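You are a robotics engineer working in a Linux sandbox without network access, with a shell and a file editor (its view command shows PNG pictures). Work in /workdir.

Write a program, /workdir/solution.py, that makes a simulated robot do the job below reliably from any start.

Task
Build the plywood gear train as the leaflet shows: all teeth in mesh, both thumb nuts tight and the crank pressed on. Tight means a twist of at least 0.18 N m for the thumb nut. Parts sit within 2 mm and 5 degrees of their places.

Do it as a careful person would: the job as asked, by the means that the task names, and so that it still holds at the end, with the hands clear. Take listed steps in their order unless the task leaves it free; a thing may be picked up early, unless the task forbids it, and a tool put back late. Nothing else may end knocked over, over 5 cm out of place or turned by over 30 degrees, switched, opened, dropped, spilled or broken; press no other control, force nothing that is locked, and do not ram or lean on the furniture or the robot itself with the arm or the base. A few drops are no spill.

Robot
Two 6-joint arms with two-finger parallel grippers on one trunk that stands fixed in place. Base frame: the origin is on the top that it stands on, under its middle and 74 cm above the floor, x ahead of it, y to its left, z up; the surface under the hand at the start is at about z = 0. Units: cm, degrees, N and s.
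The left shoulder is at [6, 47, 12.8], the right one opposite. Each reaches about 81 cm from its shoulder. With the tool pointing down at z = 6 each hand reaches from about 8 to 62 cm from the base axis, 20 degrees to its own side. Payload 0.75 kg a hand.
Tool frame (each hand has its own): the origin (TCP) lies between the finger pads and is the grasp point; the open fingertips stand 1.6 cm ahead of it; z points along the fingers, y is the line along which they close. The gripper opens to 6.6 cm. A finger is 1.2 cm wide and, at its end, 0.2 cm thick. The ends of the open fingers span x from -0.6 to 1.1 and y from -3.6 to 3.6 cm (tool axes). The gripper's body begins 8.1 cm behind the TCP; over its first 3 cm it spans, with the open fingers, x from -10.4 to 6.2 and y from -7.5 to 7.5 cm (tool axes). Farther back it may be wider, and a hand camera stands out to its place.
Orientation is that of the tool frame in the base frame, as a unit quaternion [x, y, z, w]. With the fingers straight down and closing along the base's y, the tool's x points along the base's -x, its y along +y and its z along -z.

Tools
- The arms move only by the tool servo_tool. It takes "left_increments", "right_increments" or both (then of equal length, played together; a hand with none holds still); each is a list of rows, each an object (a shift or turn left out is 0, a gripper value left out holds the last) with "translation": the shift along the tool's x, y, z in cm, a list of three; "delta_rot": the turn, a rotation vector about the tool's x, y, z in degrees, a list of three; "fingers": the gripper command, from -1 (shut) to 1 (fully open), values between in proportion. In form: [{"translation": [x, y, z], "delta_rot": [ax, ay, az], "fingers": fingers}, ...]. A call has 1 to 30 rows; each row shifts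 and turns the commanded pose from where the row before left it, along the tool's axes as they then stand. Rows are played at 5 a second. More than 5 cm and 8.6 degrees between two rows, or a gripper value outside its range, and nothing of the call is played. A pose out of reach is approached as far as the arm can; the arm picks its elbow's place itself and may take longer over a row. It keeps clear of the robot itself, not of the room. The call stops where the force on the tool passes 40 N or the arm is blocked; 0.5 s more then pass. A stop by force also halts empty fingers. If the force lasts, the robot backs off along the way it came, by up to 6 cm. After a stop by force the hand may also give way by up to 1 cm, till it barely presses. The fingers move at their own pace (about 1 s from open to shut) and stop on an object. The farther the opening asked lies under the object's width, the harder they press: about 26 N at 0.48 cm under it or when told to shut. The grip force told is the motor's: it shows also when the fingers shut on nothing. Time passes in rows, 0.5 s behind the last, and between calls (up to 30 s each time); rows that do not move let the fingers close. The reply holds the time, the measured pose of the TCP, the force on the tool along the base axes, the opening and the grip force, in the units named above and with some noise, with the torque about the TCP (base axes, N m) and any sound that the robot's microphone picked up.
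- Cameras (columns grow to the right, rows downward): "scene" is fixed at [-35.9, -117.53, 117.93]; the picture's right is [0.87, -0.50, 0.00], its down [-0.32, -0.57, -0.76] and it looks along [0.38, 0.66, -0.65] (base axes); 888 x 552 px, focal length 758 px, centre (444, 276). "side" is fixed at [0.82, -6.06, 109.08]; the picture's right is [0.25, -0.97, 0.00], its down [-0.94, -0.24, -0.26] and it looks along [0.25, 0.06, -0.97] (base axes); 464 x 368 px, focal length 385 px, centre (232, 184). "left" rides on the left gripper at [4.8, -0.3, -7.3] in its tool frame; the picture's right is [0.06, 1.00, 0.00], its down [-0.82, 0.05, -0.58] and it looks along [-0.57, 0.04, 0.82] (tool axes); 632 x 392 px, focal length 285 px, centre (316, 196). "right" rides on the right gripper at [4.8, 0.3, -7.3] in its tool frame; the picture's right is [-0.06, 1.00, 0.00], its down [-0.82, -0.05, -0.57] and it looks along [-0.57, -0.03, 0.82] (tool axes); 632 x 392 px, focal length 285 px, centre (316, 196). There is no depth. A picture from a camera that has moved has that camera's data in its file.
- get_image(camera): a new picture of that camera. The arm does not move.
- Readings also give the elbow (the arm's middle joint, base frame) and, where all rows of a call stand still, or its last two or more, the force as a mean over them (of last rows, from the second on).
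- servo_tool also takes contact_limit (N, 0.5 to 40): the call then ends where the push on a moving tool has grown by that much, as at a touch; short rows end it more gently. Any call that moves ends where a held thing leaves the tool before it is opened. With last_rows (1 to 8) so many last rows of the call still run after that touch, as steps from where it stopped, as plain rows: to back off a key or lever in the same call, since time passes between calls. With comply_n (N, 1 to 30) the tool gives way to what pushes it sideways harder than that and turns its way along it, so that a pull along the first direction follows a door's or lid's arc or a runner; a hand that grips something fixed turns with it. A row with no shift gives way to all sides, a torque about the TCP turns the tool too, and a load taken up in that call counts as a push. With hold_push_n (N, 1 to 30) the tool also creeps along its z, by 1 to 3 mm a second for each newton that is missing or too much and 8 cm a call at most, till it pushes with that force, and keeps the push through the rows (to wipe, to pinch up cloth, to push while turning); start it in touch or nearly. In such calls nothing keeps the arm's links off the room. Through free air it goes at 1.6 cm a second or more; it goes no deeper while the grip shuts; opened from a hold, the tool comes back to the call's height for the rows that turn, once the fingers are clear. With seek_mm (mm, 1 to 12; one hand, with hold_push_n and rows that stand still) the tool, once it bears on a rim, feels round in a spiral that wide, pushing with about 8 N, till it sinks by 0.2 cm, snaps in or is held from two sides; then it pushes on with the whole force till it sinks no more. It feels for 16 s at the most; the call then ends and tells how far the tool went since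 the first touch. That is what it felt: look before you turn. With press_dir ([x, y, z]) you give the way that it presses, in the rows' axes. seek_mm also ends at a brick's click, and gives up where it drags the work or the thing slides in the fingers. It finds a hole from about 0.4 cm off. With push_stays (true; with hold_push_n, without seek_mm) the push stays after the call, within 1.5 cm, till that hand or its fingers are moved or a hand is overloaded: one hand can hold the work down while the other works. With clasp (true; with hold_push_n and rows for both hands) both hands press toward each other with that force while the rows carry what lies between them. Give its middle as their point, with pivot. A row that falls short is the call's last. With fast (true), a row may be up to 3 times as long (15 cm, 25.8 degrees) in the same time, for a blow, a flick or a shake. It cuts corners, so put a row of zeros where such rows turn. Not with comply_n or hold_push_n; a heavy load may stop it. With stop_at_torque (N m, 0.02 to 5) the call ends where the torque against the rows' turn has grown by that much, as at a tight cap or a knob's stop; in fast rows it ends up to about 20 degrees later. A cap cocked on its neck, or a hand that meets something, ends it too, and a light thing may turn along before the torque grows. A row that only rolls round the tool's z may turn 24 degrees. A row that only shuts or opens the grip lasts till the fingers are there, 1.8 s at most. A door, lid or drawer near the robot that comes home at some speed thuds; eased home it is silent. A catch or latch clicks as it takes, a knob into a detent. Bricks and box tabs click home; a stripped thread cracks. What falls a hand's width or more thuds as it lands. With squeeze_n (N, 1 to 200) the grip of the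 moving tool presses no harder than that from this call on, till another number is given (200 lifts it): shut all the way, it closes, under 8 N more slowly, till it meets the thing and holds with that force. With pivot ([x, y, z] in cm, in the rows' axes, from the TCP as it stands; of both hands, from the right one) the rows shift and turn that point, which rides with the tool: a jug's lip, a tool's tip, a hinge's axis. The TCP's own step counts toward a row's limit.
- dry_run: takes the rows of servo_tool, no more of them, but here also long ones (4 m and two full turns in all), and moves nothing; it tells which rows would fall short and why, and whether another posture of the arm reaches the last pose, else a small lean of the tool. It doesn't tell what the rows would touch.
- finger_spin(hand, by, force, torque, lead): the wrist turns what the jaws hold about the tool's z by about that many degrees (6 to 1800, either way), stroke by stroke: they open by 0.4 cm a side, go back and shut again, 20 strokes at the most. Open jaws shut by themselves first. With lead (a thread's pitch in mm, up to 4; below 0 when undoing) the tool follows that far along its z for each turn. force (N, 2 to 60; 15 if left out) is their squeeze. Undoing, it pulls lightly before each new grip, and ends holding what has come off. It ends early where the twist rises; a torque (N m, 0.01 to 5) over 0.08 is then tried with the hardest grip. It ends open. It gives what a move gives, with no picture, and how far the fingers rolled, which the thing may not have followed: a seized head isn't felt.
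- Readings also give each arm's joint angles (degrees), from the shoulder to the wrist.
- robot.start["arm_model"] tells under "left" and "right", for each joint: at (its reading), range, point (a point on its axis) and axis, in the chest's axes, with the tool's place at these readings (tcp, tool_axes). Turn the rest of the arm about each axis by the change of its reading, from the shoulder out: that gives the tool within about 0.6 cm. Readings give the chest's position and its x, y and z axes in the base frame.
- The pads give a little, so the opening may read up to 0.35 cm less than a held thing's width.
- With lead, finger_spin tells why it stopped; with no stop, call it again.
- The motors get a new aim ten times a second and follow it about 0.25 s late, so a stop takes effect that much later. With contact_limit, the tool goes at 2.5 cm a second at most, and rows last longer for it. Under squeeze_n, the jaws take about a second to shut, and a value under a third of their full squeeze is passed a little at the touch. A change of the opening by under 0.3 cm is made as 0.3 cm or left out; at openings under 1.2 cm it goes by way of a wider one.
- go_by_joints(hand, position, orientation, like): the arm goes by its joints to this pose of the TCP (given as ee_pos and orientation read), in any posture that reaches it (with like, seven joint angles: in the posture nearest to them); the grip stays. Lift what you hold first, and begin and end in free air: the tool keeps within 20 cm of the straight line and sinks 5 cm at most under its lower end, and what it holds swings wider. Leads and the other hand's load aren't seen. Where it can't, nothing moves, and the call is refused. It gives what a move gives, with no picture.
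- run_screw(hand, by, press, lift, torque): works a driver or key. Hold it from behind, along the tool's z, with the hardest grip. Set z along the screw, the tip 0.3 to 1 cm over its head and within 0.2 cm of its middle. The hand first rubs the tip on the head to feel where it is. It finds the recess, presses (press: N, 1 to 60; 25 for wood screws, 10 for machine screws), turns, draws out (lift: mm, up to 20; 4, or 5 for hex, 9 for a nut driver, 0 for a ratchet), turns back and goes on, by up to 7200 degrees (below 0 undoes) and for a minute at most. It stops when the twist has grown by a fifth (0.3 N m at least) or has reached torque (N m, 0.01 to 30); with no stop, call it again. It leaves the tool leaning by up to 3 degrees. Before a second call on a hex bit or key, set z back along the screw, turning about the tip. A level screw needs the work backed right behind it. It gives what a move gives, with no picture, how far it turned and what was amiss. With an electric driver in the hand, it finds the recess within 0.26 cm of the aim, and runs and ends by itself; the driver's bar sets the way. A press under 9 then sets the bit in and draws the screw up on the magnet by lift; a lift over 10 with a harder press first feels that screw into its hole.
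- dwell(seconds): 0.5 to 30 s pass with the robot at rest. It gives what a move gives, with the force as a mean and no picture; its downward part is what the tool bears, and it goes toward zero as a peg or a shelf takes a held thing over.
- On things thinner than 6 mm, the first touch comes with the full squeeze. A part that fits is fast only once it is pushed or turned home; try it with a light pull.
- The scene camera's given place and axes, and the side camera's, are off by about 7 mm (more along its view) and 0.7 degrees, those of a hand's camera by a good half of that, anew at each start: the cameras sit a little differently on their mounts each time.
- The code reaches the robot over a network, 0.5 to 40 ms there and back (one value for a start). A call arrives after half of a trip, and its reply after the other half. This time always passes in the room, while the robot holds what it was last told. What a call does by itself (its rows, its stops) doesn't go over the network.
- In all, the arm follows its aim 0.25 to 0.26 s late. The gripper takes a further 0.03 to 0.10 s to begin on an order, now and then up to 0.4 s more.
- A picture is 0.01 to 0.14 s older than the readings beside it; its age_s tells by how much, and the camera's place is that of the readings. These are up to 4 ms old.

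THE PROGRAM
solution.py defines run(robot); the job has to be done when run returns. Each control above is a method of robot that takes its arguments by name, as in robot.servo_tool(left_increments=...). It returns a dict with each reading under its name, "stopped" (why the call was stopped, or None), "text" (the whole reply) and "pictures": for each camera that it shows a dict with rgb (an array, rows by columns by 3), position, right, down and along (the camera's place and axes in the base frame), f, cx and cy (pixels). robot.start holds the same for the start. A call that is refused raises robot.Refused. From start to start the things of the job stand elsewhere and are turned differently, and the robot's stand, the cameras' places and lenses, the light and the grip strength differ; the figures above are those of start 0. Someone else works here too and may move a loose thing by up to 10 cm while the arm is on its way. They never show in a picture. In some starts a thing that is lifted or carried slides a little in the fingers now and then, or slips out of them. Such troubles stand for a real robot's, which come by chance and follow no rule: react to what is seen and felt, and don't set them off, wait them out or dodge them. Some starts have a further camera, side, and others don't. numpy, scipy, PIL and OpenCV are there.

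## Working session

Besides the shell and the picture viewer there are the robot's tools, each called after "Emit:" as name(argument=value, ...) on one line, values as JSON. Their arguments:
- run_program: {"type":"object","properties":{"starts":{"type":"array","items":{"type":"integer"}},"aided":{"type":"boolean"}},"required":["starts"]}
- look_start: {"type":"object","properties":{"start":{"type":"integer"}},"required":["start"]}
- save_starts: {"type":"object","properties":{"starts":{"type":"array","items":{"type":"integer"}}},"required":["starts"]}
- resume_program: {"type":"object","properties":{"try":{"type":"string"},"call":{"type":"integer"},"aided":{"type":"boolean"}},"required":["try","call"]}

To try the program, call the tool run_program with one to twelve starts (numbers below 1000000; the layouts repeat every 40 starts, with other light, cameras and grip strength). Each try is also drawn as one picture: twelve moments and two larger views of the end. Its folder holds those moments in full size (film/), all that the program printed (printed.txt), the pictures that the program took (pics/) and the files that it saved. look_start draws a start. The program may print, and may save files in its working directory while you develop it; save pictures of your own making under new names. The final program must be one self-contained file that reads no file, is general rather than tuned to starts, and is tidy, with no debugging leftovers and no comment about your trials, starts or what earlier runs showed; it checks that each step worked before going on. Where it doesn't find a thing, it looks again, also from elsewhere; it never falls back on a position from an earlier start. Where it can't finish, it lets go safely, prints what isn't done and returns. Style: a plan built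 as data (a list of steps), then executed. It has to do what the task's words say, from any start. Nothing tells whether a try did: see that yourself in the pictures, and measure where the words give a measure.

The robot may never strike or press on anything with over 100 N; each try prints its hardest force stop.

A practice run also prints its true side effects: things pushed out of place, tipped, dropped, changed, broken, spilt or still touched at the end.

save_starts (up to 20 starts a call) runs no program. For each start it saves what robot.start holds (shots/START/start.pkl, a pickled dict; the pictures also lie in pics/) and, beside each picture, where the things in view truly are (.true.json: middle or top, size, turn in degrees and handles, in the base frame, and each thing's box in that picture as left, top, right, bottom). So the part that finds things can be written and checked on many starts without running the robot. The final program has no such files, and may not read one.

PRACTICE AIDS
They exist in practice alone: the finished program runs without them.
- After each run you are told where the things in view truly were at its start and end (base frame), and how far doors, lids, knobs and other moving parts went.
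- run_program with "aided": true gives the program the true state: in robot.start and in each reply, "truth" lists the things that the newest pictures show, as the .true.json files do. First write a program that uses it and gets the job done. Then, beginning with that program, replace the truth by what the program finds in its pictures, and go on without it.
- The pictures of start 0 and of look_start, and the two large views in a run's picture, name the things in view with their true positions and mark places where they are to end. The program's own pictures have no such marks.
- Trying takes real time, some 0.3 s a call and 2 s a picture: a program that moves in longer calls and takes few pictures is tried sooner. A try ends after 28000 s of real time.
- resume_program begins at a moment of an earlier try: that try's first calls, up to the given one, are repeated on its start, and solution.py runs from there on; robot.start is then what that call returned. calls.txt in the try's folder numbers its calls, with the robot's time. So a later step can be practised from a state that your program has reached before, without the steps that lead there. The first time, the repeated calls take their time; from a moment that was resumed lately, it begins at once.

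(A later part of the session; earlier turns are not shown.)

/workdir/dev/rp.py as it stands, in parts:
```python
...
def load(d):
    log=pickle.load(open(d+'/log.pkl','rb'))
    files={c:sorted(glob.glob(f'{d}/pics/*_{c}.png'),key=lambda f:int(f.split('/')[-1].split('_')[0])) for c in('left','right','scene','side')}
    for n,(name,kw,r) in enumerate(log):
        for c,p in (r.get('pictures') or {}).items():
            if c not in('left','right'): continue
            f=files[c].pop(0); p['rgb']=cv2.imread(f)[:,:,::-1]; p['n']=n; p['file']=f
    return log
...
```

```bash
cd /workdir; cat src/hooks.py src/x_drop.py; ls dev; cat dev/g.py dev/h.py dev/st.py dev/pl4.py dev/rs.py dev/ov.py
```

```text
# DEV hooks
import pickle as _pickle, time as _time, traceback as _tb
_plain_run = run
class _Logged:
    def __init__(s, robot):
        s.r, s.start, s.Refused, s.log = robot, robot.start, robot.Refused, [('start', {}, _strip(robot.start))]
        s.t, s.ov, s.lines = 0, {}, []
    def __getattr__(s, name):
        def call(**kw):
            try: reply = getattr(s.r, name)(**kw)
            except s.r.Refused as e:
                s.log.append((name, kw, {'refused': str(e)})); LOG('REFUSED', name, e); raise
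            s.log.append((name, kw, _strip(reply))); s.t = reply.get('time_s', s.t)
            odd = {k: v for k, v in reply.items() if not k.startswith(('left', 'right', 'chest', 'text', 'pict', 'stopp', 'time', 'truth', 'taken', 'stops so', 'the '))}
            odd.pop('taken', 0); odd.pop('stops so far', 0)
            if odd: LOG('HEARD', odd)
            if 'out of reach' in reply['text']: LOG('REACH', reply['text'].split('out of reach')[1][38:130])
            if reply.get('stopped'): LOG('STOPPED', name, reply['stopped'])
            return reply
        return call
def _strip(reply):
    return {k: ({c: {a: b for a, b in p.items() if a != 'rgb'} for c, p in v.items()} if k == 'pictures' else v) for k, v in reply.items()}
def _log(*a):
    _ROBOT.lines.append(f'[{len(_ROBOT.log) - 1} {_ROBOT.t:.0f}s] ' + ' '.join(str(x) for x in a))
def _mark(tag, view, fit, kind):
    if tag not in ('sight', 'plate0') and hasattr(fit, 'debug'):
        _ROBOT.ov.setdefault(len(_ROBOT.log) - 1, []).append((tag, np.float32(fit.debug[0]), fit.debug[1]))
def run(robot):
    global _ROBOT
    np.set_printoptions(precision=2, suppress=True, linewidth=200)
    _ROBOT = _Logged(robot); LOGS[:] = [_log]; HOOK[:] = [_mark]
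    try: _plain_run(_ROBOT)
    except Exception: LOG(_tb.format_exc()); print(_tb.format_exc()[-400:])
    finally:
        print(sum('TROUBLE' in l for l in _ROBOT.lines), 'troubles')
        LOG('END cpu', round(_time.process_time()))
        _pickle.dump(_ROBOT.log, open('log.pkl', 'wb')); _pickle.dump(_ROBOT.ov, open('ov.pkl', 'wb'))
        open('dbg.txt', 'w').write('\n'.join(_ROBOT.lines) + '\n')
_states = {}
def _dump(job, label):
    P = lambda p: (p.kind.name, p.pose, p.trust)
    b = job.bench
    _states[len(_ROBOT.log) - 1 + _BASE[0]] = _pickle.dumps(dict(label=label, stirred=[k.name for k in b.stirred], plate=b.plate, leaflet=b.leaflet, rest=b.rest, loose=[P(p) for p in b.loose], noted=[P(p) for p in b.noted if p not in b.loose], mounted=[P(p) for p in b.mounted],
        out=[a.side for a in job.out], arms=[dict(mis=dict(a.misreading.__dict__), mount=a.mount, white=a.white, aim=a.aim, hold=a.hold, held=a.held and P(a.held)) for a in job.arms]))
    _pickle.dump(_states, open('states.pkl', 'wb')); LOG('STATE', len(_ROBOT.log) - 1 + _BASE[0], label)
_BASE = [0]
def _wrap(name):
    plain = getattr(Job, name)
    def method(job, *a):
        if job.bench.plate is not None: _dump(job, f'{name} {a[-1]}')
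        return plain(job, *a)
    setattr(Job, name, method)
for _n in ('mount', 'place', 'tighten', 'press'):
    if hasattr(Job, _n): _wrap(_n)
def resumed(robot, folder, call):
    s = _pickle.loads(_pickle.load(open(f'/workdir/runs/{folder}/states.pkl', 'rb'))[call]); _BASE[0] = call
    robot.start = {**robot.dwell(seconds=0.5), 'pictures': _pickle.load(open('/workdir/shots/0/start.pkl', 'rb'))['pictures']}
    job = Job(robot); b = job.bench; P = lambda p: Part(KINDS[p[0]], *p[1:])
    b.plate, b.leaflet, b.rest, b.loose, b.mounted = s['plate'], s['leaflet'], s['rest'], [P(p) for p in s['loose']], [P(p) for p in s['mounted']]
    b.noted = b.loose + [P(p) for p in s.get('noted', [])]
    b.stirred = {KINDS[n] for n in s.get('stirred', [])}
    job.out = [a for a in job.arms if a.side in s['out']]
    for a, d in zip(job.arms, s['arms']):
        a.misreading.__dict__.update(d['mis']); a.mount, a.white, a.aim, a.hold, a.held = d['mount'], d['white'], d['aim'], d['hold'], d['held'] and P(d['held'])
    return job
PLAN[:] = [PLAN[k] for k in (0, 1, 6, 7, 8, 9, 11)]
_take, _perform, _todo = Job.take, Job.perform, [0]
def _perform2(self, step):
    _todo[0] = 1
    try: _perform(self, step)
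    except Trouble as t:
        LOG('GAVE UP', step, t); print('gave up', step, t)
        if step.part not in ('short spacer', 'tall spacer'): raise
        self.free_hand(); self.bench.mounted.append(Part(KINDS[step.part], self.goals(step)[0]))
def _take2(self, transfer):
    ok = _take(self, transfer)
    if ok and _todo[0]:
        _todo[0] = 0; arm = transfer.arm; rng = np.random.default_rng(int(abs(arm.reading[0, 3]) * 1000))
        flat = transfer.part.kind.name == 'bridge'
        for _ in range(50):
            lean = rng.uniform(-10, 10) if flat else rng.choice([-1, 1]) * rng.uniform(20, 55)
            T = shifted(arm.pose, np.r_[rng.normal(0, 1.5 if flat else 0.7, 2), rng.uniform(3, 6)]) @ frame(axes=turn(Y, lean))
            if np.isfinite(cheapest(arm, [T], 4, self.bench.obstacles())[0]): break
        else: T = shifted(arm.pose, 5 * Z)
        arm.move(shifted(arm.pose, 3 * Z), T); LOG('DROP', transfer.part.kind.name, round(lean), T[:3, 3])
        arm.set_fingers(arm.opening + 1); arm.set_fingers(0)
        raise Trouble('dropped')
    return ok
Job.take, Job.perform = _take2, _perform2
a1.py
a2.py
a3.py
a4.py
ab.py
ab2.py
b1.py
c.py
c1.pkl
c1.py
c2.py
c3.py
cal.py
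cal2.py
d1.py
dbg.py
dbg_show.py
dr.py
dr2.py
e1.py
e2.py
fing.pkl
fing.py
fp.py
fp2.py
fr1.py
fr2.py
fr3.py
g.py
geo.py
h.py
ik1.py
ik2.py
ik3.py
ik4.py
ik5.py
ik6.py
k1.py
k2.py
kin.py
lag.py
lag2.py
lag3.py
lag4.py
lag5.py
lag6.py
lag7.py
layouts.pkl
mod.py
mont.py
n1.py
n2.py
ov.py
pl1.py
pl2.py
pl3.py
pl4.py
rp.py
rs.py
s1.py
s2.py
s3.py
ss.py
st.py
stall.py
sv.py
truth.py
vis.py
wb.py
"""g.py RUN [from to] [regex] : capped view of dbg.txt"""
import sys,re,glob
a=sys.argv[1:]; lo,hi=(int(a[1]),int(a[2])) if len(a)>2 and a[1].isdigit() else (0,9999)
pat=a[-1] if len(a)>1 and not a[-1].isdigit() else '.'
for d in sorted(glob.glob(f'/workdir/runs/{a[0]}*' if '_' not in a[0] else f'/workdir/runs/{a[0]}')):
    out=[]
    for l in open(d+'/dbg.txt'):
        m=re.match(r'\[(\d+) ',l)
        if m and lo<=int(m[1])<=hi and re.search(pat,l) and not re.search("'taken'|'stops so far|STATE" if pat!='STATE' else "xxxx",l):
            l=re.sub(r'^\[(\d+) \d+s\] +',r'\1 ',l.rstrip()); l=re.sub(r' \(the readings.*|; the commanded.*|servo_tool stopped in ','',l); l=re.sub(r' +',' ',l).replace('[ ','[').replace(' ]',']')
            out.append(re.sub(r'(?<![\d])0\.','.',l)[:130])
    print('==',d.split('/')[-1]); print('\n'.join(out[:60]))
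"""h.py RUN [from to]: one line per step of the hops"""
import sys,re,glob
a=sys.argv[1:]; lo,hi=(int(a[1]),int(a[2])) if len(a)>2 else (0,9999)
for d in sorted(glob.glob(f'/workdir/runs/{a[0]}*' if '_' not in a[0] else f'/workdir/runs/{a[0]}')):
    print('\n==',d.split('/')[-1],end=''); last=None
    for l in open(d+'/dbg.txt'):
        m=re.match(r'\[(\d+) \d+s\] +(.*)',l)
        if not m or not lo<=int(m[1])<=hi: continue
        n,t=m[1],m[2]
        if t.startswith('STATE') and t.split(' ',2)[2].split(' ',1)[1]!=last: last=t.split(' ',2)[2].split(' ',1)[1]; print('\n'+last.replace('mount the ','').split(' on ')[0]+':',end='')
        if t.startswith('transfer'):
            k=re.match(r'transfer .* (-?\d) \[.*\] (\w)\w+ (\S+) (\S+) (\S+) (\w)',t); print(f' {n}:s{k[1]}{k[2]}{k[3]}'+('*' if k[6]=='T' else ''),end='')
        elif t.startswith('refit'):
            k=t.split(); print(f'({k[1]},{k[2]},{k[3].lstrip("0")})',end='')
        elif t.startswith('TROUBLE'): print(' DROP' if 'dropped' in t else f' !{n}:'+' '.join(t.split()[-3:]),end='')
        elif t.startswith('search'): print(' S',end='')
        elif t.startswith('RETRY'): print(' R',end='')
        elif t.startswith(('REACH','STOPPED','REFUSED')): print(' '+t[:5],end='')
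print()
"""st.py RUN [call] : states"""
import pickle,sys,numpy as np
np.set_printoptions(precision=1,suppress=True,linewidth=200)
S=pickle.load(open(f'/workdir/runs/{sys.argv[1]}/states.pkl','rb'))
if len(sys.argv)<3:
    print([(k,pickle.loads(v)['label'][:28]) for k,v in S.items()])
else:
    s=pickle.loads(S[int(sys.argv[2])]); print(s['label'],'plate',s['plate'][:3,3],'leaflet',s['leaflet'][:3,3] if s['leaflet'] is not None else None)
    for key in ('loose','noted'):
        for n,p,t in s[key]:
            if len(sys.argv)<4 or sys.argv[3] in n: print(key,n,p[:3,3],'z',p[:3,2].round(2),'x',p[:3,0].round(2),round(t,2))
from pl1 import *
def hops(arms,B,part,goals,tilts):
    o=''
    for hop in range(6):
        T=plan_transfer(arms,part,goals,tilts,B.obstacles(part))
        if T is None:
            O=transfers(arms,part,B.obstacles(part),TILTS)
            return o+f'NONE!!!! at {part.pose[:2,3].round()} h{heading(part.pose[:3,2]):.0f} room {clearance([part.pose],part.kind.points,B.obstacles(part)).min():.1f} opts {[(t.arm.side[0],t.tilt,t.pinch.width) for t in O][:5]}'
        o+=f'{T.arm.side[0]}{T.tilt}'+('w' if abs(T.pinch.width-part.kind.pinches[0].width)>.1 else '')+f'({T.cost:.0f})'
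        if T.goals is goals: return o
        k=cheapest(T.arm,[g@inv(T.hold) for g in T.goals],T.pinch.opening,B.obstacles(part),[carry(T.hold,part.kind.points)],margin=0)[1]
        part.pose=levelled(T.goals[k]); part.pose=shifted(part.pose,-Z*part.floor)
        o+=f'>{stance(part.pose)} '
    return o+'LONG!!!'
rng=np.random.default_rng(int(sys.argv[1]))
for s in rng.permutation(40)[:int(sys.argv[2])]:
    line=''; t0=time.time()
    for name,idx in (('short spacer',0),('tall spacer',1),('pillar',6),('bridge',8),('thumb nut',9),('thumb nut',9),('crank',len(PL)-1)):
        if len(sys.argv)>3 and sys.argv[3] not in name: continue
        arms=[Arm(R,h) for h in('left','right')]; B=bench(s)
        for n,peg,z in PL[:idx]:
            B.mounted.append(Part(KINDS[n],B.plate@frame((*PEGS[peg][:2],z)))); B.loose.remove([p for p in B.loose if p.kind.name==n][0])
        part=[p for p in B.loose if p.kind.name==name][0]; k=part.kind; n,peg,z=PL[idx]
        if name!='crank':
            rest=k.spills[-1 if name=='bridge' or 'nut:' in line else 0]
            for _ in range(100):
                pose=frame(part.pose[:3,3]*(1,1,0)+np.r_[rng.normal(0,3,2),0],turn(Z,heading(part.pose[:3,0])+rng.normal(0,10) if name=='bridge' else rng.uniform(0,360)))@rest
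                if clearance([pose],k.points,B.obstacles(part)).min()>0: break
            part.pose=pose
        seat=B.plate@frame((*PEGS[peg][:2],z))
        goals=[spun(seat,-90)] if name=='crank' else [seat] if name=='bridge' else [spun(seat,a) for a in range(0,360,12)]
        line+=f' | {name.split()[-1] if "spacer" not in name else name[:2]}:'+hops(arms,B,part,goals,{'crank':(0,10),'bridge':(0,10,20,30),'thumb nut':(0,)}.get(name,(0,10,20,-12)))
    print(s,line,f'{time.time()-t0:.0f}s',flush=True)
"""replays the start of a logged run through the current code as a smoke test"""
from rp import *
import p6_job as J
J.LOGS[:]=[lambda *a:print(*a) if a[0] in('survey','transfer') or 'refit' in str(a[0]) else 0]
r=Replay('/workdir/runs/'+sys.argv[1])
try: J.run(r)
except End as e: print('end',e)
"""ov.py RUN call call ... [--crop] : pictures with the fits drawn in"""
from rp import *
d=sys.argv[1]; d=d if '/' in d else '/workdir/runs/'+d
log=load(d); ov=pickle.load(open(d+'/ov.pkl','rb')); args=sys.argv[2:]
opt={a.split('=')[0]:eval(a.split('=')[1]) for a in args if '=' in a}
ns=[n for a in args if '=' not in a for n in (range(int(a.split('-')[0]),int(a.split('-')[1])+1) if '-' in a else [int(a)]) if n<len(log) and log[n][0]=='get_image']
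s=opt.get('s',1); x,y,w,h=opt.get('crop',(0,0,632,392)); ims=[]
for n in ns:
    p=list(log[n][2]['pictures'].values())[0]; im=cv2.resize(np.ascontiguousarray(p['rgb'][:,:,::-1]),None,fx=s,fy=s,interpolation=cv2.INTER_CUBIC)
    for tag,px,hit in ov.get(n,[]) if opt.get('d',1) else []:
        for q,k in zip(px,hit): cv2.circle(im,tuple(np.round(((q+.5)*s-.5)*8).astype(int)),7,((255,255,0) if tag=='locate' else (0,255,0)) if k else (255,0,255),-1,cv2.LINE_AA,3)
    ims.append(im[int(y*s):int((y+h)*s),int(x*s):int((x+w)*s)])
cv2.imwrite('/workdir/tmp/m.png',montage(ims,opt.get('c',max(1,int(1600//(w*s)))),1,ns))
```

```bash
cd /workdir; python dev/h.py 028; python dev/g.py 028_start10 235 300 'TROUBLE|REACH|STOPPED|transfer|refit|DROP|closed'
```

```text
== 028_start1 S S S S S S S S S S S
short spacer: 45:s1l0*(1,93,.96)(1,95,.98) DROP 61:s1l0*(0,2,.02) !63:where it was 68:s1l0*(1,93,.96)(1,95,.98)
tall spacer: 90:s1l10*(1,109,.96)(1,108,.97) DROP 105:s1l10*(1,109,.97)(1,104,.93)
pillar: 127:s1r0(1,128,.95)(1,125,.93) DROP 143:s0r0(0,134,.98) 145:s0r0(0,104,.88) 147:s0r-22(0,128,.93)(0,82,.93) 163:s1l0*(1,129,.96)(1,127,.94)
pillar: 185:s0r-30(0,101,.74)(0,83,.97) DROP 201:s0r0(0,133,.97) 203:s0r0(0,88,1.0)(0,79,.93) 216:s0l40(0,118,1.0) 219:s0r0(0,88,1.0)(0,82,.93) 234:s0r30(0,118,1.0) 236:s0r-30(0,113,.82)(0,84,.98) 248:s1r0*(1,128,.95)(1,126,.93)
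bridge: 268:s1l0*(1,280,.99)(1,279,1.0) DROP 285:s1l0*(1,277,1.0)(1,276,.99)
thumb nut: 304:s1r0(1,92,.96)(1,94,.98) DROP 319:s-1r47(-1,126,.98)(-1,119,.94) 332:s0r0(0,106,.92)(0,94,.98) 343:s0r-30(0,87,.74)(0,117,.98) 356:s1l0*(1,92,.96)(1,94,.98)
thumb nut: 377:s1r-22(1,76,1.0)(1,80,1.0) DROP !393:the thumb nut !398:the thumb nut !403:the thumb nut !408:the thumb nut !413:the thumb nut
== 028_start10
short spacer: 22:s1l20*(1,94,.96)(1,92,.94) DROP 37:s1l20*(1,93,.94)(1,94,.96)
tall spacer: 57:s1l0(1,106,.95)(1,103,.93) DROP 71:s0r40(0,94,1.0) 74:s0l-30(0,93,.82)(0,64,1.0) 89:s1r0*(1,105,.95)(1,105,.95)
pillar: 115:s1l10*(1,130,.96)(1,123,.91) DROP 131:s0r30(0,118,1.0) 134:s0r0(0,131,.96) 136:s0r30(0,118,1.0) 138:s0r0(0,130,.95) 140:s0r30(0,118,1.0) 142:s0r0(0,128,.93) 144:s0r30(0,118,1.0) 146:s0r0(0,112,.95)(0,118,1.0) 159:s0l-30(0,94,.8) 162:s0l0(0,88,1.0)(0,80,.91) 173:s0l-30(0,105,.77)(0,82,.95) 187:s1l0*(1,127,.94)(1,118,.87)
pillar: 207:s1r0*(1,128,.95)(1,123,.91) DROP S S S S S S S S S S 249:s0r-30(0,70,.8) 251:s0r-30(0,56,.64) REACH(0,54,.61) 256:s0r-30(0,60,.68)(0,36,.46) !260:where it was REACH REACH REACH S REACH S REACH S REACH S REACH S REACH S REACH S REACH S REACH S REACH S REACH S REACH S REACH S REACH S S S S S S S S S S S !315:was not found S S S S S S S S S S S S S REACH S REACH S REACH S REACH S REACH S REACH S REACH S REACH S REACH S REACH S REACH S REACH !373:was not found REACH REACH REACH S REACH S REACH S REACH S REACH S REACH S REACH S REACH S REACH S REACH S REACH S REACH S REACH S REACH S S S 412:s0r0 REACH(0,0,.0) !415:where it was REACH REACH REACH S REACH S REACH S REACH S REACH S REACH S REACH S REACH S REACH S REACH S 441:s0r-30(0,60,.68) REACH(0,48,.56) !445:where it was REACH REACH
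== 028_start15
short spacer: 22:s1l0*(1,93,.96)(1,95,.98) DROP 38:s1l10*(1,95,.97)(1,95,.98)
tall spacer: 62:s1l0*(1,105,.95)(1,105,.95) DROP 79:s0l0(0,80,.85)(0,93,.99) 92:s0l-30(0,91,.97) 94:s0l0(0,62,.97)(0,64,1.0) 106:s0l40(0,94,1.0) 108:s0l0(0,104,.92)(0,64,1.0) 122:s0r-30(0,79,.84) 125:s0l0(0,64,1.0)(0,58,.95) 141:s0l40(0,94,1.0) 143:s0l0(0,61,.95)(0,64,1.0) 155:s0r-30(0,83,.73)(0,61,.95) 170:s1l0*(1,106,.95)(1,100,.9)
pillar: 193:s1l0*(1,114,.85)(1,111,.83) DROP 210:s0r0(0,88,1.0)(0,79,.9) 222:s0r30(0,118,1.0) 224:s0l0(0,116,.98) 227:s0r30(0,118,1.0) 230:s0l0(0,113,.96) 233:s0r30(0,118,1.0) 236:s0l0(0,115,.97) 239:s0r30(0,118,1.0) 242:s0l0(0,106,.9) 245:s0r30(0,118,1.0) 248:s0l0(0,114,.97) 251:s0r30(0,118,1.0) 254:s0l0(0,112,.95) 257:s0r30(0,118,1.0)
== 028_start25
short spacer: 22:s1l0*(1,91,.94)(1,90,.93) DROP 38:s1l0*(1,82,.91)(1,74,.94)
tall spacer: 57:s1l10*(1,106,.95)(1,105,.94) DROP 72:s1l10*(1,108,.96)(1,104,.93)
pillar: 92:s1r0(1,128,.95)(1,127,.94) DROP 107:s0r30(0,118,1.0) 109:s0r-22(0,126,.92)(0,81,.94) 120:s1l0*(1,128,.95)(1,120,.89)
pillar: 144:s1r0*(1,128,.95)(1,123,.91) DROP 161:s0r-30(0,101,.86) 163:s0r0(0,88,1.0)(0,85,.99) 174:s0r-30(0,116,.85)(0,86,.98) 186:s1r0*(1,128,.94)(1,120,.88)
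bridge: 207:s1l10*(1,280,.98)(1,272,.98) DROP 225:s1l10*(1,362,1.0)(1,346,.95) R R
thumb nut: 281:s1r0(1,93,.97)(1,95,.99) DROP 298:s1r0(-1,115,.85) 300:s-1r-30(-1,109,.83)(-1,94,.85) 313:s0l-30(0,98,.77)(0,133,.96) 327:s0l40(0,96,.96)(0,88,.92) 340:s1l0*(1,88,.92)(1,94,.98)
thumb nut: 358:s1r0*(1,92,.96)(1,95,.99) DROP 374:s1r0*(1,92,.96)(1,95,.99)
== 028_start3
short spacer: 22:s1l10*(1,93,.95)(1,92,.95) DROP 38:s1l30(1,91,.92)(1,90,.91) 50:s1r0*(1,92,.95)(1,94,.97)
tall spacer: 79:s1l-22(1,96,.97)(1,97,.94) DROP 94:s0l-30(0,76,.81) 96:s0l0(0,91,.97)(0,62,1.0) 110:s0r40(0,94,1.0) 113:s0r0(0,83,.88)(0,94,1.0) 126:s0r-30(0,70,.74) 128:s0r30(0,91,.97) 130:s0r-30(0,76,.81) 132:s0r30(0,94,1.0) 134:s0r-30(0,76,.81) 136:s0r30(0,94,1.0) 138:s0r-30(0,88,.78)(0,63,.98) 150:s1r0*(1,105,.95)(1,107,.96)
pillar: 173:s1r0(1,129,.96)(1,121,.9) DROP 189:s0r30(0,118,1.0) 191:s1r0(1,128,.95)(1,120,.89) 203:s1l0*(1,128,.94)(1,125,.92)
pillar: 224:s0r40(0,118,.87)(0,118,.88) DROP !245:bring the pillar !250:bring the pillar !255:bring the pillar !260:bring the pillar 265:s0r0(0,84,.95)(0,29,.34) !269:where it was
== 028_start9
short spacer: 22:s1r0*(1,93,.96)(1,96,.99) DROP 40:s0r-22(0,78,.97) 42:s0r-22(0,78,.97)(0,69,.7) 55:s0r-30(0,61,.76) 58:s0r-30(0,63,.79) 61:s0r-30(0,63,.79) 64:s0r-30(0,64,.8) 67:s0r-30(0,61,.76) 70:s0r-30(0,60,.75) 73:s0r-30(0,60,.75) 76:s0r-30(0,60,.75) 79:s0r-30(0,64,.8) 82:s0r-30(0,58,.72) 85:s0r-30(0,60,.75) 88:s0r-30(0,61,.76)
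tall spacer: 94:s1l20*(1,107,.95)(1,107,.95) DROP 110:s1l20*(1,106,.94)(1,105,.93)
pillar: 131:s1r10*(1,129,.94)(1,131,.97) DROP 148:s0l-22(0,88,1.0)(0,67,.78) 164:s0l30(0,111,.94) 166:s0l-22(0,136,.99)(0,86,.98) 177:s1l0*(1,129,.96)(1,124,.92)
pillar: 199:s1r0*(1,124,.92)(1,121,.89) DROP 216:s0r-30(0,100,.73)(0,86,.98) 229:s1r0*(1,125,.93)(1,120,.89)
bridge: 252:s1r10*(1,279,1.0)(1,280,.99) DROP 269:s1r0*(1,419,.98)(1,351,.97) STOPP !276:the measured one 281:s1r0*(1,413,.98)(1,339,.97)
thumb nut: 300:s1r0(1,93,.97)(1,94,.98) DROP 318:s1r0(1,92,.96)(1,93,.97) 331:s1l0*(1,92,.96)(1,93,.97)
thumb nut: 353:s-1r-30(-1,113,.84)(-1,97,.87) DROP 371:s-1r47(-1,126,.98)(-1,115,.9) 386:s0r-22(0,118,.98)(0,105,.83) 400:s1r0*(1,93,.97)(1,96,1.0)
== 028_start10
249 transfer pillar 0 [5.8 -.7 1.] right -30 4.1 7.6 False
251 refit 0 70 .8 [-1.49 -3.58 .09 .9 2.18 -178.36] [4.28 -4.24 1.07]
251 transfer pillar 0 [4.3 -4.2 1.1] right -30 4.1 6.4 False
253 refit 0 56 .64 [-.05 .08 -.05 1.14 -.61 -8.64] [4.23 -4.16 1.02]
254 REACH w 4 (row 4: the arm would meet the robot's body; short by .3 cm and .0 degrees)
255 refit 0 54 .61 [2.16 3.49 -.01 1.96 3.47 -177.94] [6.38 -.67 1.01]
256 transfer pillar 0 [6.4 -.7 1.] right -30 4.1 6.8 False
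258 refit 0 60 .68 [-.13 .03 .04 .27 -.16 1.9] [6.25 -.64 1.05]
260 refit 0 36 .46 [-.11 .07 .13 -1.04 .46 2.11] [6.14 -.57 1.18]
260 TROUBLE the pillar is no longer where it was
263 REACH w 1 (row 1: the arm would meet the robot's body; short by 1.3 cm and 1.0 degrees)
264 REACH w 1 (row 1: the arm would meet the robot's body; short by 3.2 cm and .0 degrees)
265 REACH w 1 (row 1: the arm would meet the robot's body; short by .2 cm and 3.0 degrees)
267 REACH w 1 (row 1: the arm would meet the robot's body; short by 3.9 cm and 1.0 degrees)
269 REACH w 1 (row 1: the arm would meet the robot's body; short by 3.2 cm and 1.0 degrees)
271 REACH w 1 (row 1: the arm would meet the robot's body; short by 3.3 cm and 1.0 degrees)
273 REACH w 1 (row 1: the arm would meet the robot's body; short by 3.5 cm and 1.0 degrees)
275 REACH w 1 (row 1: the arm would meet the robot's body; short by 4.1 cm and 1.0 degrees)
277 REACH w 1 (row 1: the arm would meet the robot's body; short by 3.5 cm and .0 degrees)
279 REACH w 1 (row 1: the arm would meet the robot's body; short by 3.1 cm and 1.0 degrees)
281 REACH w 1 (row 1: the arm would meet the robot's body; short by 3.8 cm and 1.0 degrees)
283 REACH w 1 (row 1: the arm would meet the robot's body; short by 3.8 cm and 1.0 degrees)
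285 REACH w 1 (row 1: the arm would meet the robot's body; short by 3.6 cm and 1.0 degrees)
287 REACH w 1 (row 1: the arm would meet the robot's body; short by 3.7 cm and 1.0 degrees)
289 REACH w 1 (row 1: the arm would meet the robot's body; short by 3.7 cm and 1.0 degrees)
291 REACH w 1 (row 1: the arm would meet the robot's body; short by 3.5 cm and 1.0 degrees)
```

```bash
cd /workdir; cat dev/c.py dev/rp.py dev/pl1.py | head -90; python dev/c.py 028_start10 244 262
```

```text
"""c.py RUN from to : readings per call"""
import pickle,sys
L=pickle.load(open(f'/workdir/runs/{sys.argv[1]}/log.pkl','rb'))
for i in range(int(sys.argv[2]),min(int(sys.argv[3])+1,len(L))):
    n,kw,r=L[i]
    if n=='get_image': print(i,'pic',kw['camera']); continue
    s='left' if 'left_increments' in kw else 'right'
    rows=kw.get(s+'_increments',[])
    print(i,s[0],len(rows),{k:v for k,v in kw.items() if 'incr' not in k and k!='press_dir'} or '',rows[0].get('fingers','') if rows else '',r.get(s+'_ee_pos'),r.get(s+'_contact_force'),r.get(s+'_moment',[0]*3)[2],r.get(s+'_width'),r.get(s+'_grip_force'),(r.get('stopped') or '')[-40:],r.get('heard',''))
import sys,pickle,glob,cv2,numpy as np
sys.path.insert(0,'/workdir/src'); sys.path.insert(0,'/workdir/dev')
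from mont import montage
np.set_printoptions(precision=2,suppress=True,linewidth=200)
def load(d):
    log=pickle.load(open(d+'/log.pkl','rb'))
    files={c:sorted(glob.glob(f'{d}/pics/*_{c}.png'),key=lambda f:int(f.split('/')[-1].split('_')[0])) for c in('left','right','scene','side')}
    for n,(name,kw,r) in enumerate(log):
        for c,p in (r.get('pictures') or {}).items():
            if c not in('left','right'): continue
            f=files[c].pop(0); p['rgb']=cv2.imread(f)[:,:,::-1]; p['n']=n; p['file']=f
    return log
class End(BaseException): pass
class Replay:
    class Refused(Exception): pass
    def __init__(s,d): s.log=load(d); s.start=s.log[0][2]; s.n=0
    def __getattr__(s,name):
        def call(**kw):
            s.n+=1
            if s.n>=len(s.log) or s.log[s.n][0]!=name: raise End(s.n)
            r=s.log[s.n][2]
            if 'refused' in r: raise s.Refused(r['refused'])
            return r
        return call
def draw(view,fits,s=2,gamma=0.8,crop=None):
    im=(np.clip(view.rgb[:,:,::-1]*0.48,0,1)**gamma*255).astype(np.uint8)
    im[view.clear==0]=im[view.clear==0]//2+np.uint8([50,0,0])
    im=cv2.resize(im,None,fx=s,fy=s,interpolation=cv2.INTER_CUBIC)
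    for f in fits:
        if not hasattr(f,'debug'): continue
        for p,h in zip(*f.debug):
            cv2.circle(im,tuple(np.round(((p+.5)*s-.5)*8).astype(int)),8,(0,255,0) if h else (255,0,255),-1,cv2.LINE_AA,3)
    if crop is not None:
        x,y,w,h=crop; x=int(np.clip(x-w/2,0,632-w));y=int(np.clip(y-h/2,0,392-h)); im=im[int(y*s):int((y+h)*s),int(x*s):int((x+w)*s)]
    return im
LAY=pickle.load(open('/workdir/dev/layouts.pkl','rb'))
NAME={'black pillar':'pillar','gear bridge':'bridge','orange crank':'crank'}
from rp import *
from p5_ways import *
import time
PL=[("short spacer","middle axle",0),("tall spacer","right axle",0),("yellow gear","left axle",0),("blue gear","front axle",0),("green gear","middle axle",1.1),("red gear","right axle",2.2),("pillar","left stud",0),("pillar","right stud",0),("bridge","studs",4.1),("thumb nut","left stud",4.7),("thumb nut","right stud",4.7),("crank","shaft",3.05)]
class R: start=pickle.load(open('/workdir/shots/0/start.pkl','rb'))
def bench(s):
    B=Bench(); B.plate=LAY[s]['plate']
    for t in LAY[s]['things']:
        n=NAME.get(t['name'],t['name']); c=np.array(t['centre'])
        if n=='leaflet': B.leaflet=frame((*c[:2],0),turn(Z,t['yaw']+90))@frame((-9.65,0,0))
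        elif n=='crank':
            P=frame(axes=turn(Z,t['yaw']))@KINDS[n].rests[0]; P=shifted(P,(c-carry(P,(1.15,0,1.5)))*(1,1,0)); B.loose.append(Part(KINDS[n],P))
        elif n=='bridge': P=frame((*c[:2],1.4),turn(Z,t['yaw']+90)); B.loose.append(Part(KINDS[n],P)); B.rest=P
        elif n in KINDS: B.loose.append(Part(KINDS[n],frame((*c[:2],0),turn(Z,t['yaw']))))
    return B
if __name__=='__main__':
  for s in map(int,sys.argv[1:]):
    arms=[Arm(R,h) for h in('left','right')]; B=bench(s); out=[]; t0=time.time()
    for name,peg,z in PL:
        G=B.plate@frame((*PEGS[peg][:2],z))
        goals=[G] if name=='bridge' else [spun(G,-90)] if name=='crank' else [spun(G,a) for a in range(0,360,18)]
        tilts=(0,) if name in('thumb nut','crank') else TILTS[:5] if name=='bridge' else (0,10,20,-12)
        part=min((p for p in B.loose if p.kind.name==name),key=lambda p:-p.pose[1,3]*np.sign(PEGS[peg][1] or 1)); o=name[:3]+':'
        for hop in range(4):
            T=plan_transfer(arms,part,goals,tilts,B.obstacles(part))
            if T is None: o+='NONE!!!!'; break
            o+=f'{T.arm.side[0]}{T.tilt}({T.cost:.0f})'
            if T.goals is goals: break
            part.pose=frame(T.goals[0][:3,3]*(1,1,0),turn(Z,37)) if len(T.goals)>1 else T.goals[0]; o+='>'
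        B.loose.remove(part); part.pose=goals[0]; B.mounted.append(part); out.append(o)
    print(s,' '.join(out),f'{time.time()-t0:.0f}s',flush=True)
244 r 6  1.0 [32.19, -15.97, 26.26] [8.2, 7.4, 4.2] 0.11 6.57 0.1  
245 pic right
246 r 6  1.0 [19.57, -12.15, 26.57] [4.0, 9.9, 4.6] 0.07 6.57 0.1  
247 pic right
248 r 15  1.0 [13.56, -6.14, 25.89] [-1.1, -7.5, -3.8] -0.07 6.57 0.1  
249 pic right
250 r 20  0.696969696969697 [8.01, -3.8, 7.46] [0.5, 0.9, 4.1] -0.02 5.56 0.0  
251 pic right
252 r 6  0.696969696969697 [8.3, -3.6, 7.28] [-0.6, 1.5, 4.0] 0.0 5.56 0.0  
253 pic right
254 r 6   [6.59, -3.06, 3.46] [0.6, -2.1, 3.8] 0.01 5.56 0.0  
255 pic right
256 r 4   [7.78, -4.46, 7.13] [0.0, 1.3, -5.2] 0.0 5.56 0.0  
257 r 6  0.696969696969697 [7.78, -4.57, 7.18] [-0.1, 1.3, 4.1] 0.01 5.56 0.0  
258 pic right
259 r 6   [5.58, -2.97, 2.2] [2.3, -2.2, 8.7] -0.07 5.53 0.0  
260 pic right
261 r 3   [5.58, -2.97, 2.19] [1.5, -3.3, 9.1] -0.05 5.53 0.1  
262 r 1  0.978787878787879 [5.49, -3.12, 2.19] [2.3, -7.7, 11.7] -0.21 6.38 0.0  
```

```bash
cd /workdir/dev; python g.py 028_start10 205 250 'TROUBLE|REACH|STOPPED|transfer|refit|DROP|closed|search'; python ov.py 028_start10 219-230 249 251 260 s=0.7 c=3; python c.py 028_start10 262 270
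```

```text
== 028_start10
207 transfer pillar 1 [21.4 -14.1 -.4] right 0 2.0 .5 True
210 refit 1 128 .95 [-.08 .32 .28 .01 .16 -.] [21.3 -13.74 -.12]
212 refit 1 123 .91 [-.17 .12 .17 -.29 .06 .01] [21.13 -13.62 .05]
216 closed 1.86 2.0
218 DROP pillar 45 [21.36 -14.86 12.27]
220 TROUBLE dropped
229 search ['pillar']
231 search ['pillar']
233 search ['pillar']
235 search ['pillar']
237 search ['pillar']
239 search ['pillar']
241 search ['pillar']
243 search ['pillar']
245 search ['pillar']
247 search ['pillar']
249 transfer pillar 0 [5.8 -.7 1.] right -30 4.1 7.6 False
262 r 1  0.978787878787879 [5.49, -3.12, 2.19] [2.3, -7.7, 11.7] -0.21 6.38 0.0  
263 r 11   [5.45, -3.16, 2.2] [2.3, 0.4, -0.8] 0.02 6.5 0.0  
264 r 30  1.0 [5.45, -3.16, 2.21] [1.9, 1.4, -0.8] 0.05 6.53 0.3  
265 r 7   [5.3, -3.26, 2.25] [0.1, 2.5, -1.6] -0.16 6.53 0.0  
266 pic right
267 r 27  1.0 [5.29, -3.27, 2.26] [0.4, 2.5, -2.7] -0.12 6.53 0.1  
268 pic right
269 r 23  1.0 [5.29, -3.27, 2.27] [0.6, 2.4, -2.4] -0.15 6.53 0.0  
270 pic right
```

View /workdir/tmp/m.png

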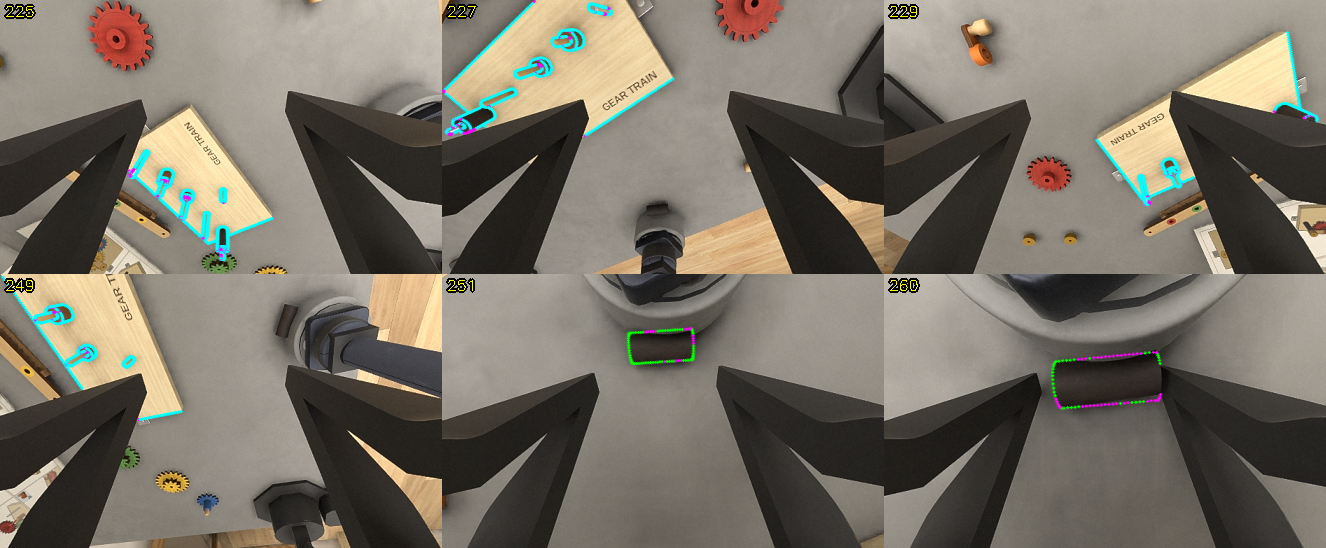

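```bash
cd /workdir/dev; python g.py 028_start9 36 66 'TROUBLE|REACH|STOPPED|transfer|refit|DROP|closed|search|hold'; python ov.py 028_start9 40-62 s=1.5 c=4 "crop=(190,30,250,200)"
```

```text
== 028_start9
40 transfer short spacer 0 [7. -.2 1.2] right -22 2.0 7.3 False
42 refit 0 78 .97 [1.04 .13 -.52 2.67 .27 177.48] [8. -.05 .63]
42 transfer short spacer 0 [8. -. .6] right -22 2.0 5.1 False
44 refit 0 78 .97 [-.04 -.01 . . -.02 .25] [7.95 -.06 .63]
46 refit 0 69 .7 [.02 -.05 -.01 .09 -.6 .1] [7.97 -.11 .62]
49 closed 1.87 2.0
52 hold 58 .91 [.53 -.01 -.69 .01 -4.36 .01]
55 transfer short spacer 0 [37.5 -20.2 1.] right -30 2.0 7.3 False
58 refit 0 61 .76 [1.36 .62 .12 -.41 -1.39 175.5] [38.83 -19.59 1.12]
58 transfer short spacer 0 [38.8 -19.6 1.1] right -30 2.0 9.1 False
61 refit 0 63 .79 [-.89 -.69 -.1 .51 1.82 -176.77] [37.94 -20.28 1.02]
61 transfer short spacer 0 [37.9 -20.3 1.] right -30 2.0 7.4 False
64 refit 0 63 .79 [.84 .72 .03 -1. -1.8 176.75] [38.79 -19.57 1.06]
64 transfer short spacer 0 [38.8 -19.6 1.1] right -30 2.0 9.1 False
```

View /workdir/tmp/m.png

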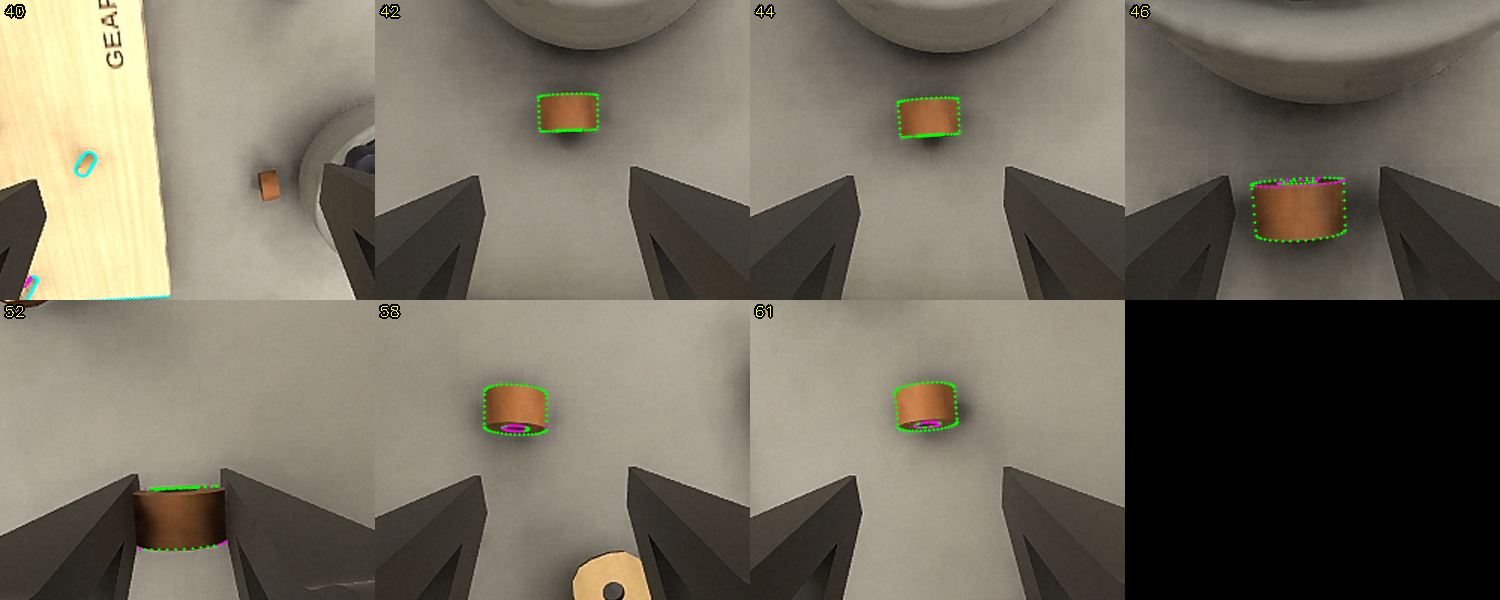

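```bash
cd /workdir; python dev/g.py 027 'REACH|search' | head -40; python dev/g.py 023 'REACH|search' | head -30; python dev/g.py 028_start1 0 45 'search|survey' ; python dev/g.py 028_start9 266 284 ; python dev/c.py 028_start9 270 278
```

```text
== 027_start17

== 027_start19

== 027_start20

== 027_start21

== 027_start22

== 027_start23
79 search ['yellow gear']
81 search ['yellow gear']
83 search ['yellow gear']
85 search ['yellow gear']
87 search ['yellow gear']
89 search ['yellow gear']
91 search ['yellow gear']
93 search ['yellow gear']
95 search ['yellow gear']
97 search ['yellow gear']
99 search ['yellow gear']
268 search ['bridge']
270 search ['bridge']
== 027_start24
141 search ['red gear']
== 027_start7

== 023_start12

== 023_start13

== 023_start14

== 023_start16
112 search ['blue gear']
114 search ['blue gear']
116 search ['blue gear']
== 023_start7

== 023_start8

== 028_start1
22 search ['thumb nut']
24 search ['thumb nut']
26 search ['thumb nut']
28 search ['thumb nut']
30 search ['thumb nut']
32 search ['thumb nut']
34 search ['thumb nut']
36 search ['thumb nut']
39 search ['thumb nut']
41 search ['thumb nut']
43 search ['thumb nut']
45 survey [35.15 4.73] [('bridge', [47.3, 11.9, 1.5], .51), ('red gear', [28.7, -24.7, -.1], .53), ('thumb nut', [37.4, -22.3, -.1
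== 028_start9
269 locate 251 .91 [.09 -.08 .04 .07 .35 -.11] []
269 transfer bridge 1 [41.9 -2.3 .3] right 0 2.4 5.6 True
271 refit 1 419 .98 [-.03 .16 -.16 .73 -.33 .28] [41.86 -2.15 .16]
273 refit 1 351 .97 [-.08 -.01 .01 .08 -.25 .26] [41.79 -2.16 .17]
273 settle .118 [-.02 .11 -.07 -.1 .03 .29]
274 closed 2.3 2.4
276 STOPPED row 5 (right hand): the held thing left the tool
276 TROUBLE the right arm was stopped: stopped in row 5 (right hand): the held thing left the tool
281 locate 404 .8 [.09 -.07 .02 -.06 .07 .08] []
281 transfer bridge 1 [41.5 -3.1 .1] right 0 2.4 3.4 True
283 refit 1 413 .98 [-.08 .02 .04 -.01 -.18 .15] [41.43 -3.04 .16]
270 r 7  0.18181818181818188 [42.05, -11.24, 7.59] [1.5, 1.8, 3.1] -0.06 3.89 0.1  
271 pic right
272 r 6   [41.9, -10.9, 1.51] [1.5, 2.1, 3.4] 0.06 3.89 0.1  
273 pic right
274 r 1  -1.0 [41.89, -10.91, 1.46] [-3.1, -2.9, 3.7] -0.01 2.3 28.6  
275 r 3   [41.77, -10.89, 3.16] [-0.3, -0.3, -5.9] -0.07 2.3 28.0  
276 r 10   [35.89, -11.15, 10.77] [1.4, 1.2, 0.0] -0.01 0.0 21.8 e commanded pose is now the measured one 
277 r 3   [35.89, -11.15, 10.77] [1.4, 0.8, 1.2] -0.01 0.0 21.4  
278 r 1  -0.696969696969697 [35.87, -11.17, 10.78] [1.3, 2.2, 0.1] 0.0 1.01 0.0  
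```

```bash
cd /workdir/dev; python st.py 028_start1 45 nut; cat sv.py | head -40; python - <<'E'
import pickle
L=pickle.load(open('layouts.pkl','rb'))
print([(t['name'],t['centre']) for t in L[1]['things'] if 'nut' in t['name'] or 'leaf' in t['name']])
E
python ov.py 028_start1 1-10 s=0.75 c=3 d=0
```

```text
mount mount the short spacer on the middle axle plate [35.1  4.7  1.8] leaflet [56.8 -5.   0. ]
loose thumb nut [ 37.4 -22.3  -0.1] z [-0. -0.  1.] x [1.  0.3 0. ] 0.6
loose thumb nut [ 19.  -41.9  -0. ] z [0. 0. 1.] x [ 1. -0. -0.] 0.52
noted thumb nut [ 37.4 -22.3  -0.1] z [-0. -0.  1.] x [0.9 0.5 0. ] 0.4
noted thumb nut [ 37.4 -22.3  -0.1] z [ 0. -0.  1.] x [ 1.   0.2 -0. ] 0.49
noted thumb nut [ 37.4 -22.2  -0.1] z [0. 0. 1.] x [ 1.   0.2 -0. ] 0.53
noted thumb nut [ 37.4 -22.2  -0.1] z [0. 0. 1.] x [ 0.9  0.5 -0. ] 0.58
noted thumb nut [ 37.4 -22.2  -0. ] z [0. 0. 1.] x [ 0.9  0.5 -0. ] 0.58
noted thumb nut [ 37.5 -22.2  -0.1] z [0. 0. 1.] x [ 1.   0.1 -0. ] 0.54
noted thumb nut [ 37.3 -22.2   0. ] z [0. 0. 1.] x [ 0.9  0.5 -0. ] 0.16
noted thumb nut [ 37.4 -22.3  -0.1] z [ 0. -0.  1.] x [ 1.   0.1 -0. ] 0.48
noted thumb nut [ 37.4 -22.2  -0.1] z [ 0. -0.  1.] x [ 1.  0. -0.] 0.56
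"""cached survey views: SV[start]=(bench, views, truth)"""
from rp import *
from p4_bench import *
import os
def survey(s):
    f=f'/workdir/tmp/sv{s}.pkl'
    d=glob.glob(f'/workdir/runs/007_start{s}') or sorted(glob.glob(f'/workdir/runs/0*_start{s}'))
    R=Replay(d[0]); arms={h:Arm(R,h) for h in('left','right')}; shots=[]
    for h,a in arms.items(): shots.append((a,Shot(R.start['pictures'][h],a.reading,a.opening)))
    for name,kw,r in R.log[1:]:
        if name=='get_image':
            a=arms[kw['camera']]; shots.append((a,Shot(r['pictures'][a.side],a.reading,a.opening)))
        else: [a.note(r) for a in arms.values()]
    first=[shots[i] for i in (8,7,6,2,5,15,14,13,9,12)] if '007' in d[0] else shots[2:12]
    B=Bench()
    if not os.path.exists(f):
        for a in arms.values(): a.calibrate([x for b,x in first if b is a])
        B.find_plate({a:[x for b,x in first if b is a] for a in arms.values()})
        V=[B.locate(a,x) for a,x in first]; B.find_leaflet(V)
        pickle.dump((B.plate,B.leaflet,[(a.white,v.pose,v.clear) for (a,x),v in zip(first,V)]),open(f,'wb'))
    B.plate,B.leaflet,vs=pickle.load(open(f,'rb')); V=[]
    for (a,x),(w,p,c) in zip(first,vs): v=View(x.picture,w,p); v.clear=c; V.append(v)
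    truth=[(NAME.get(t['name'],t['name']),np.array(t['centre'])) for t in LAY[s%40]['things']]
    return B,V,truth
STARTS=list(range(12))+[15,18]
[('thumb nut', [37.3, -22.4, 0.7]), ('thumb nut', [19.0, -42.2, 0.7]), ('leaflet', [65.7, -2.1, 13.3])]
```

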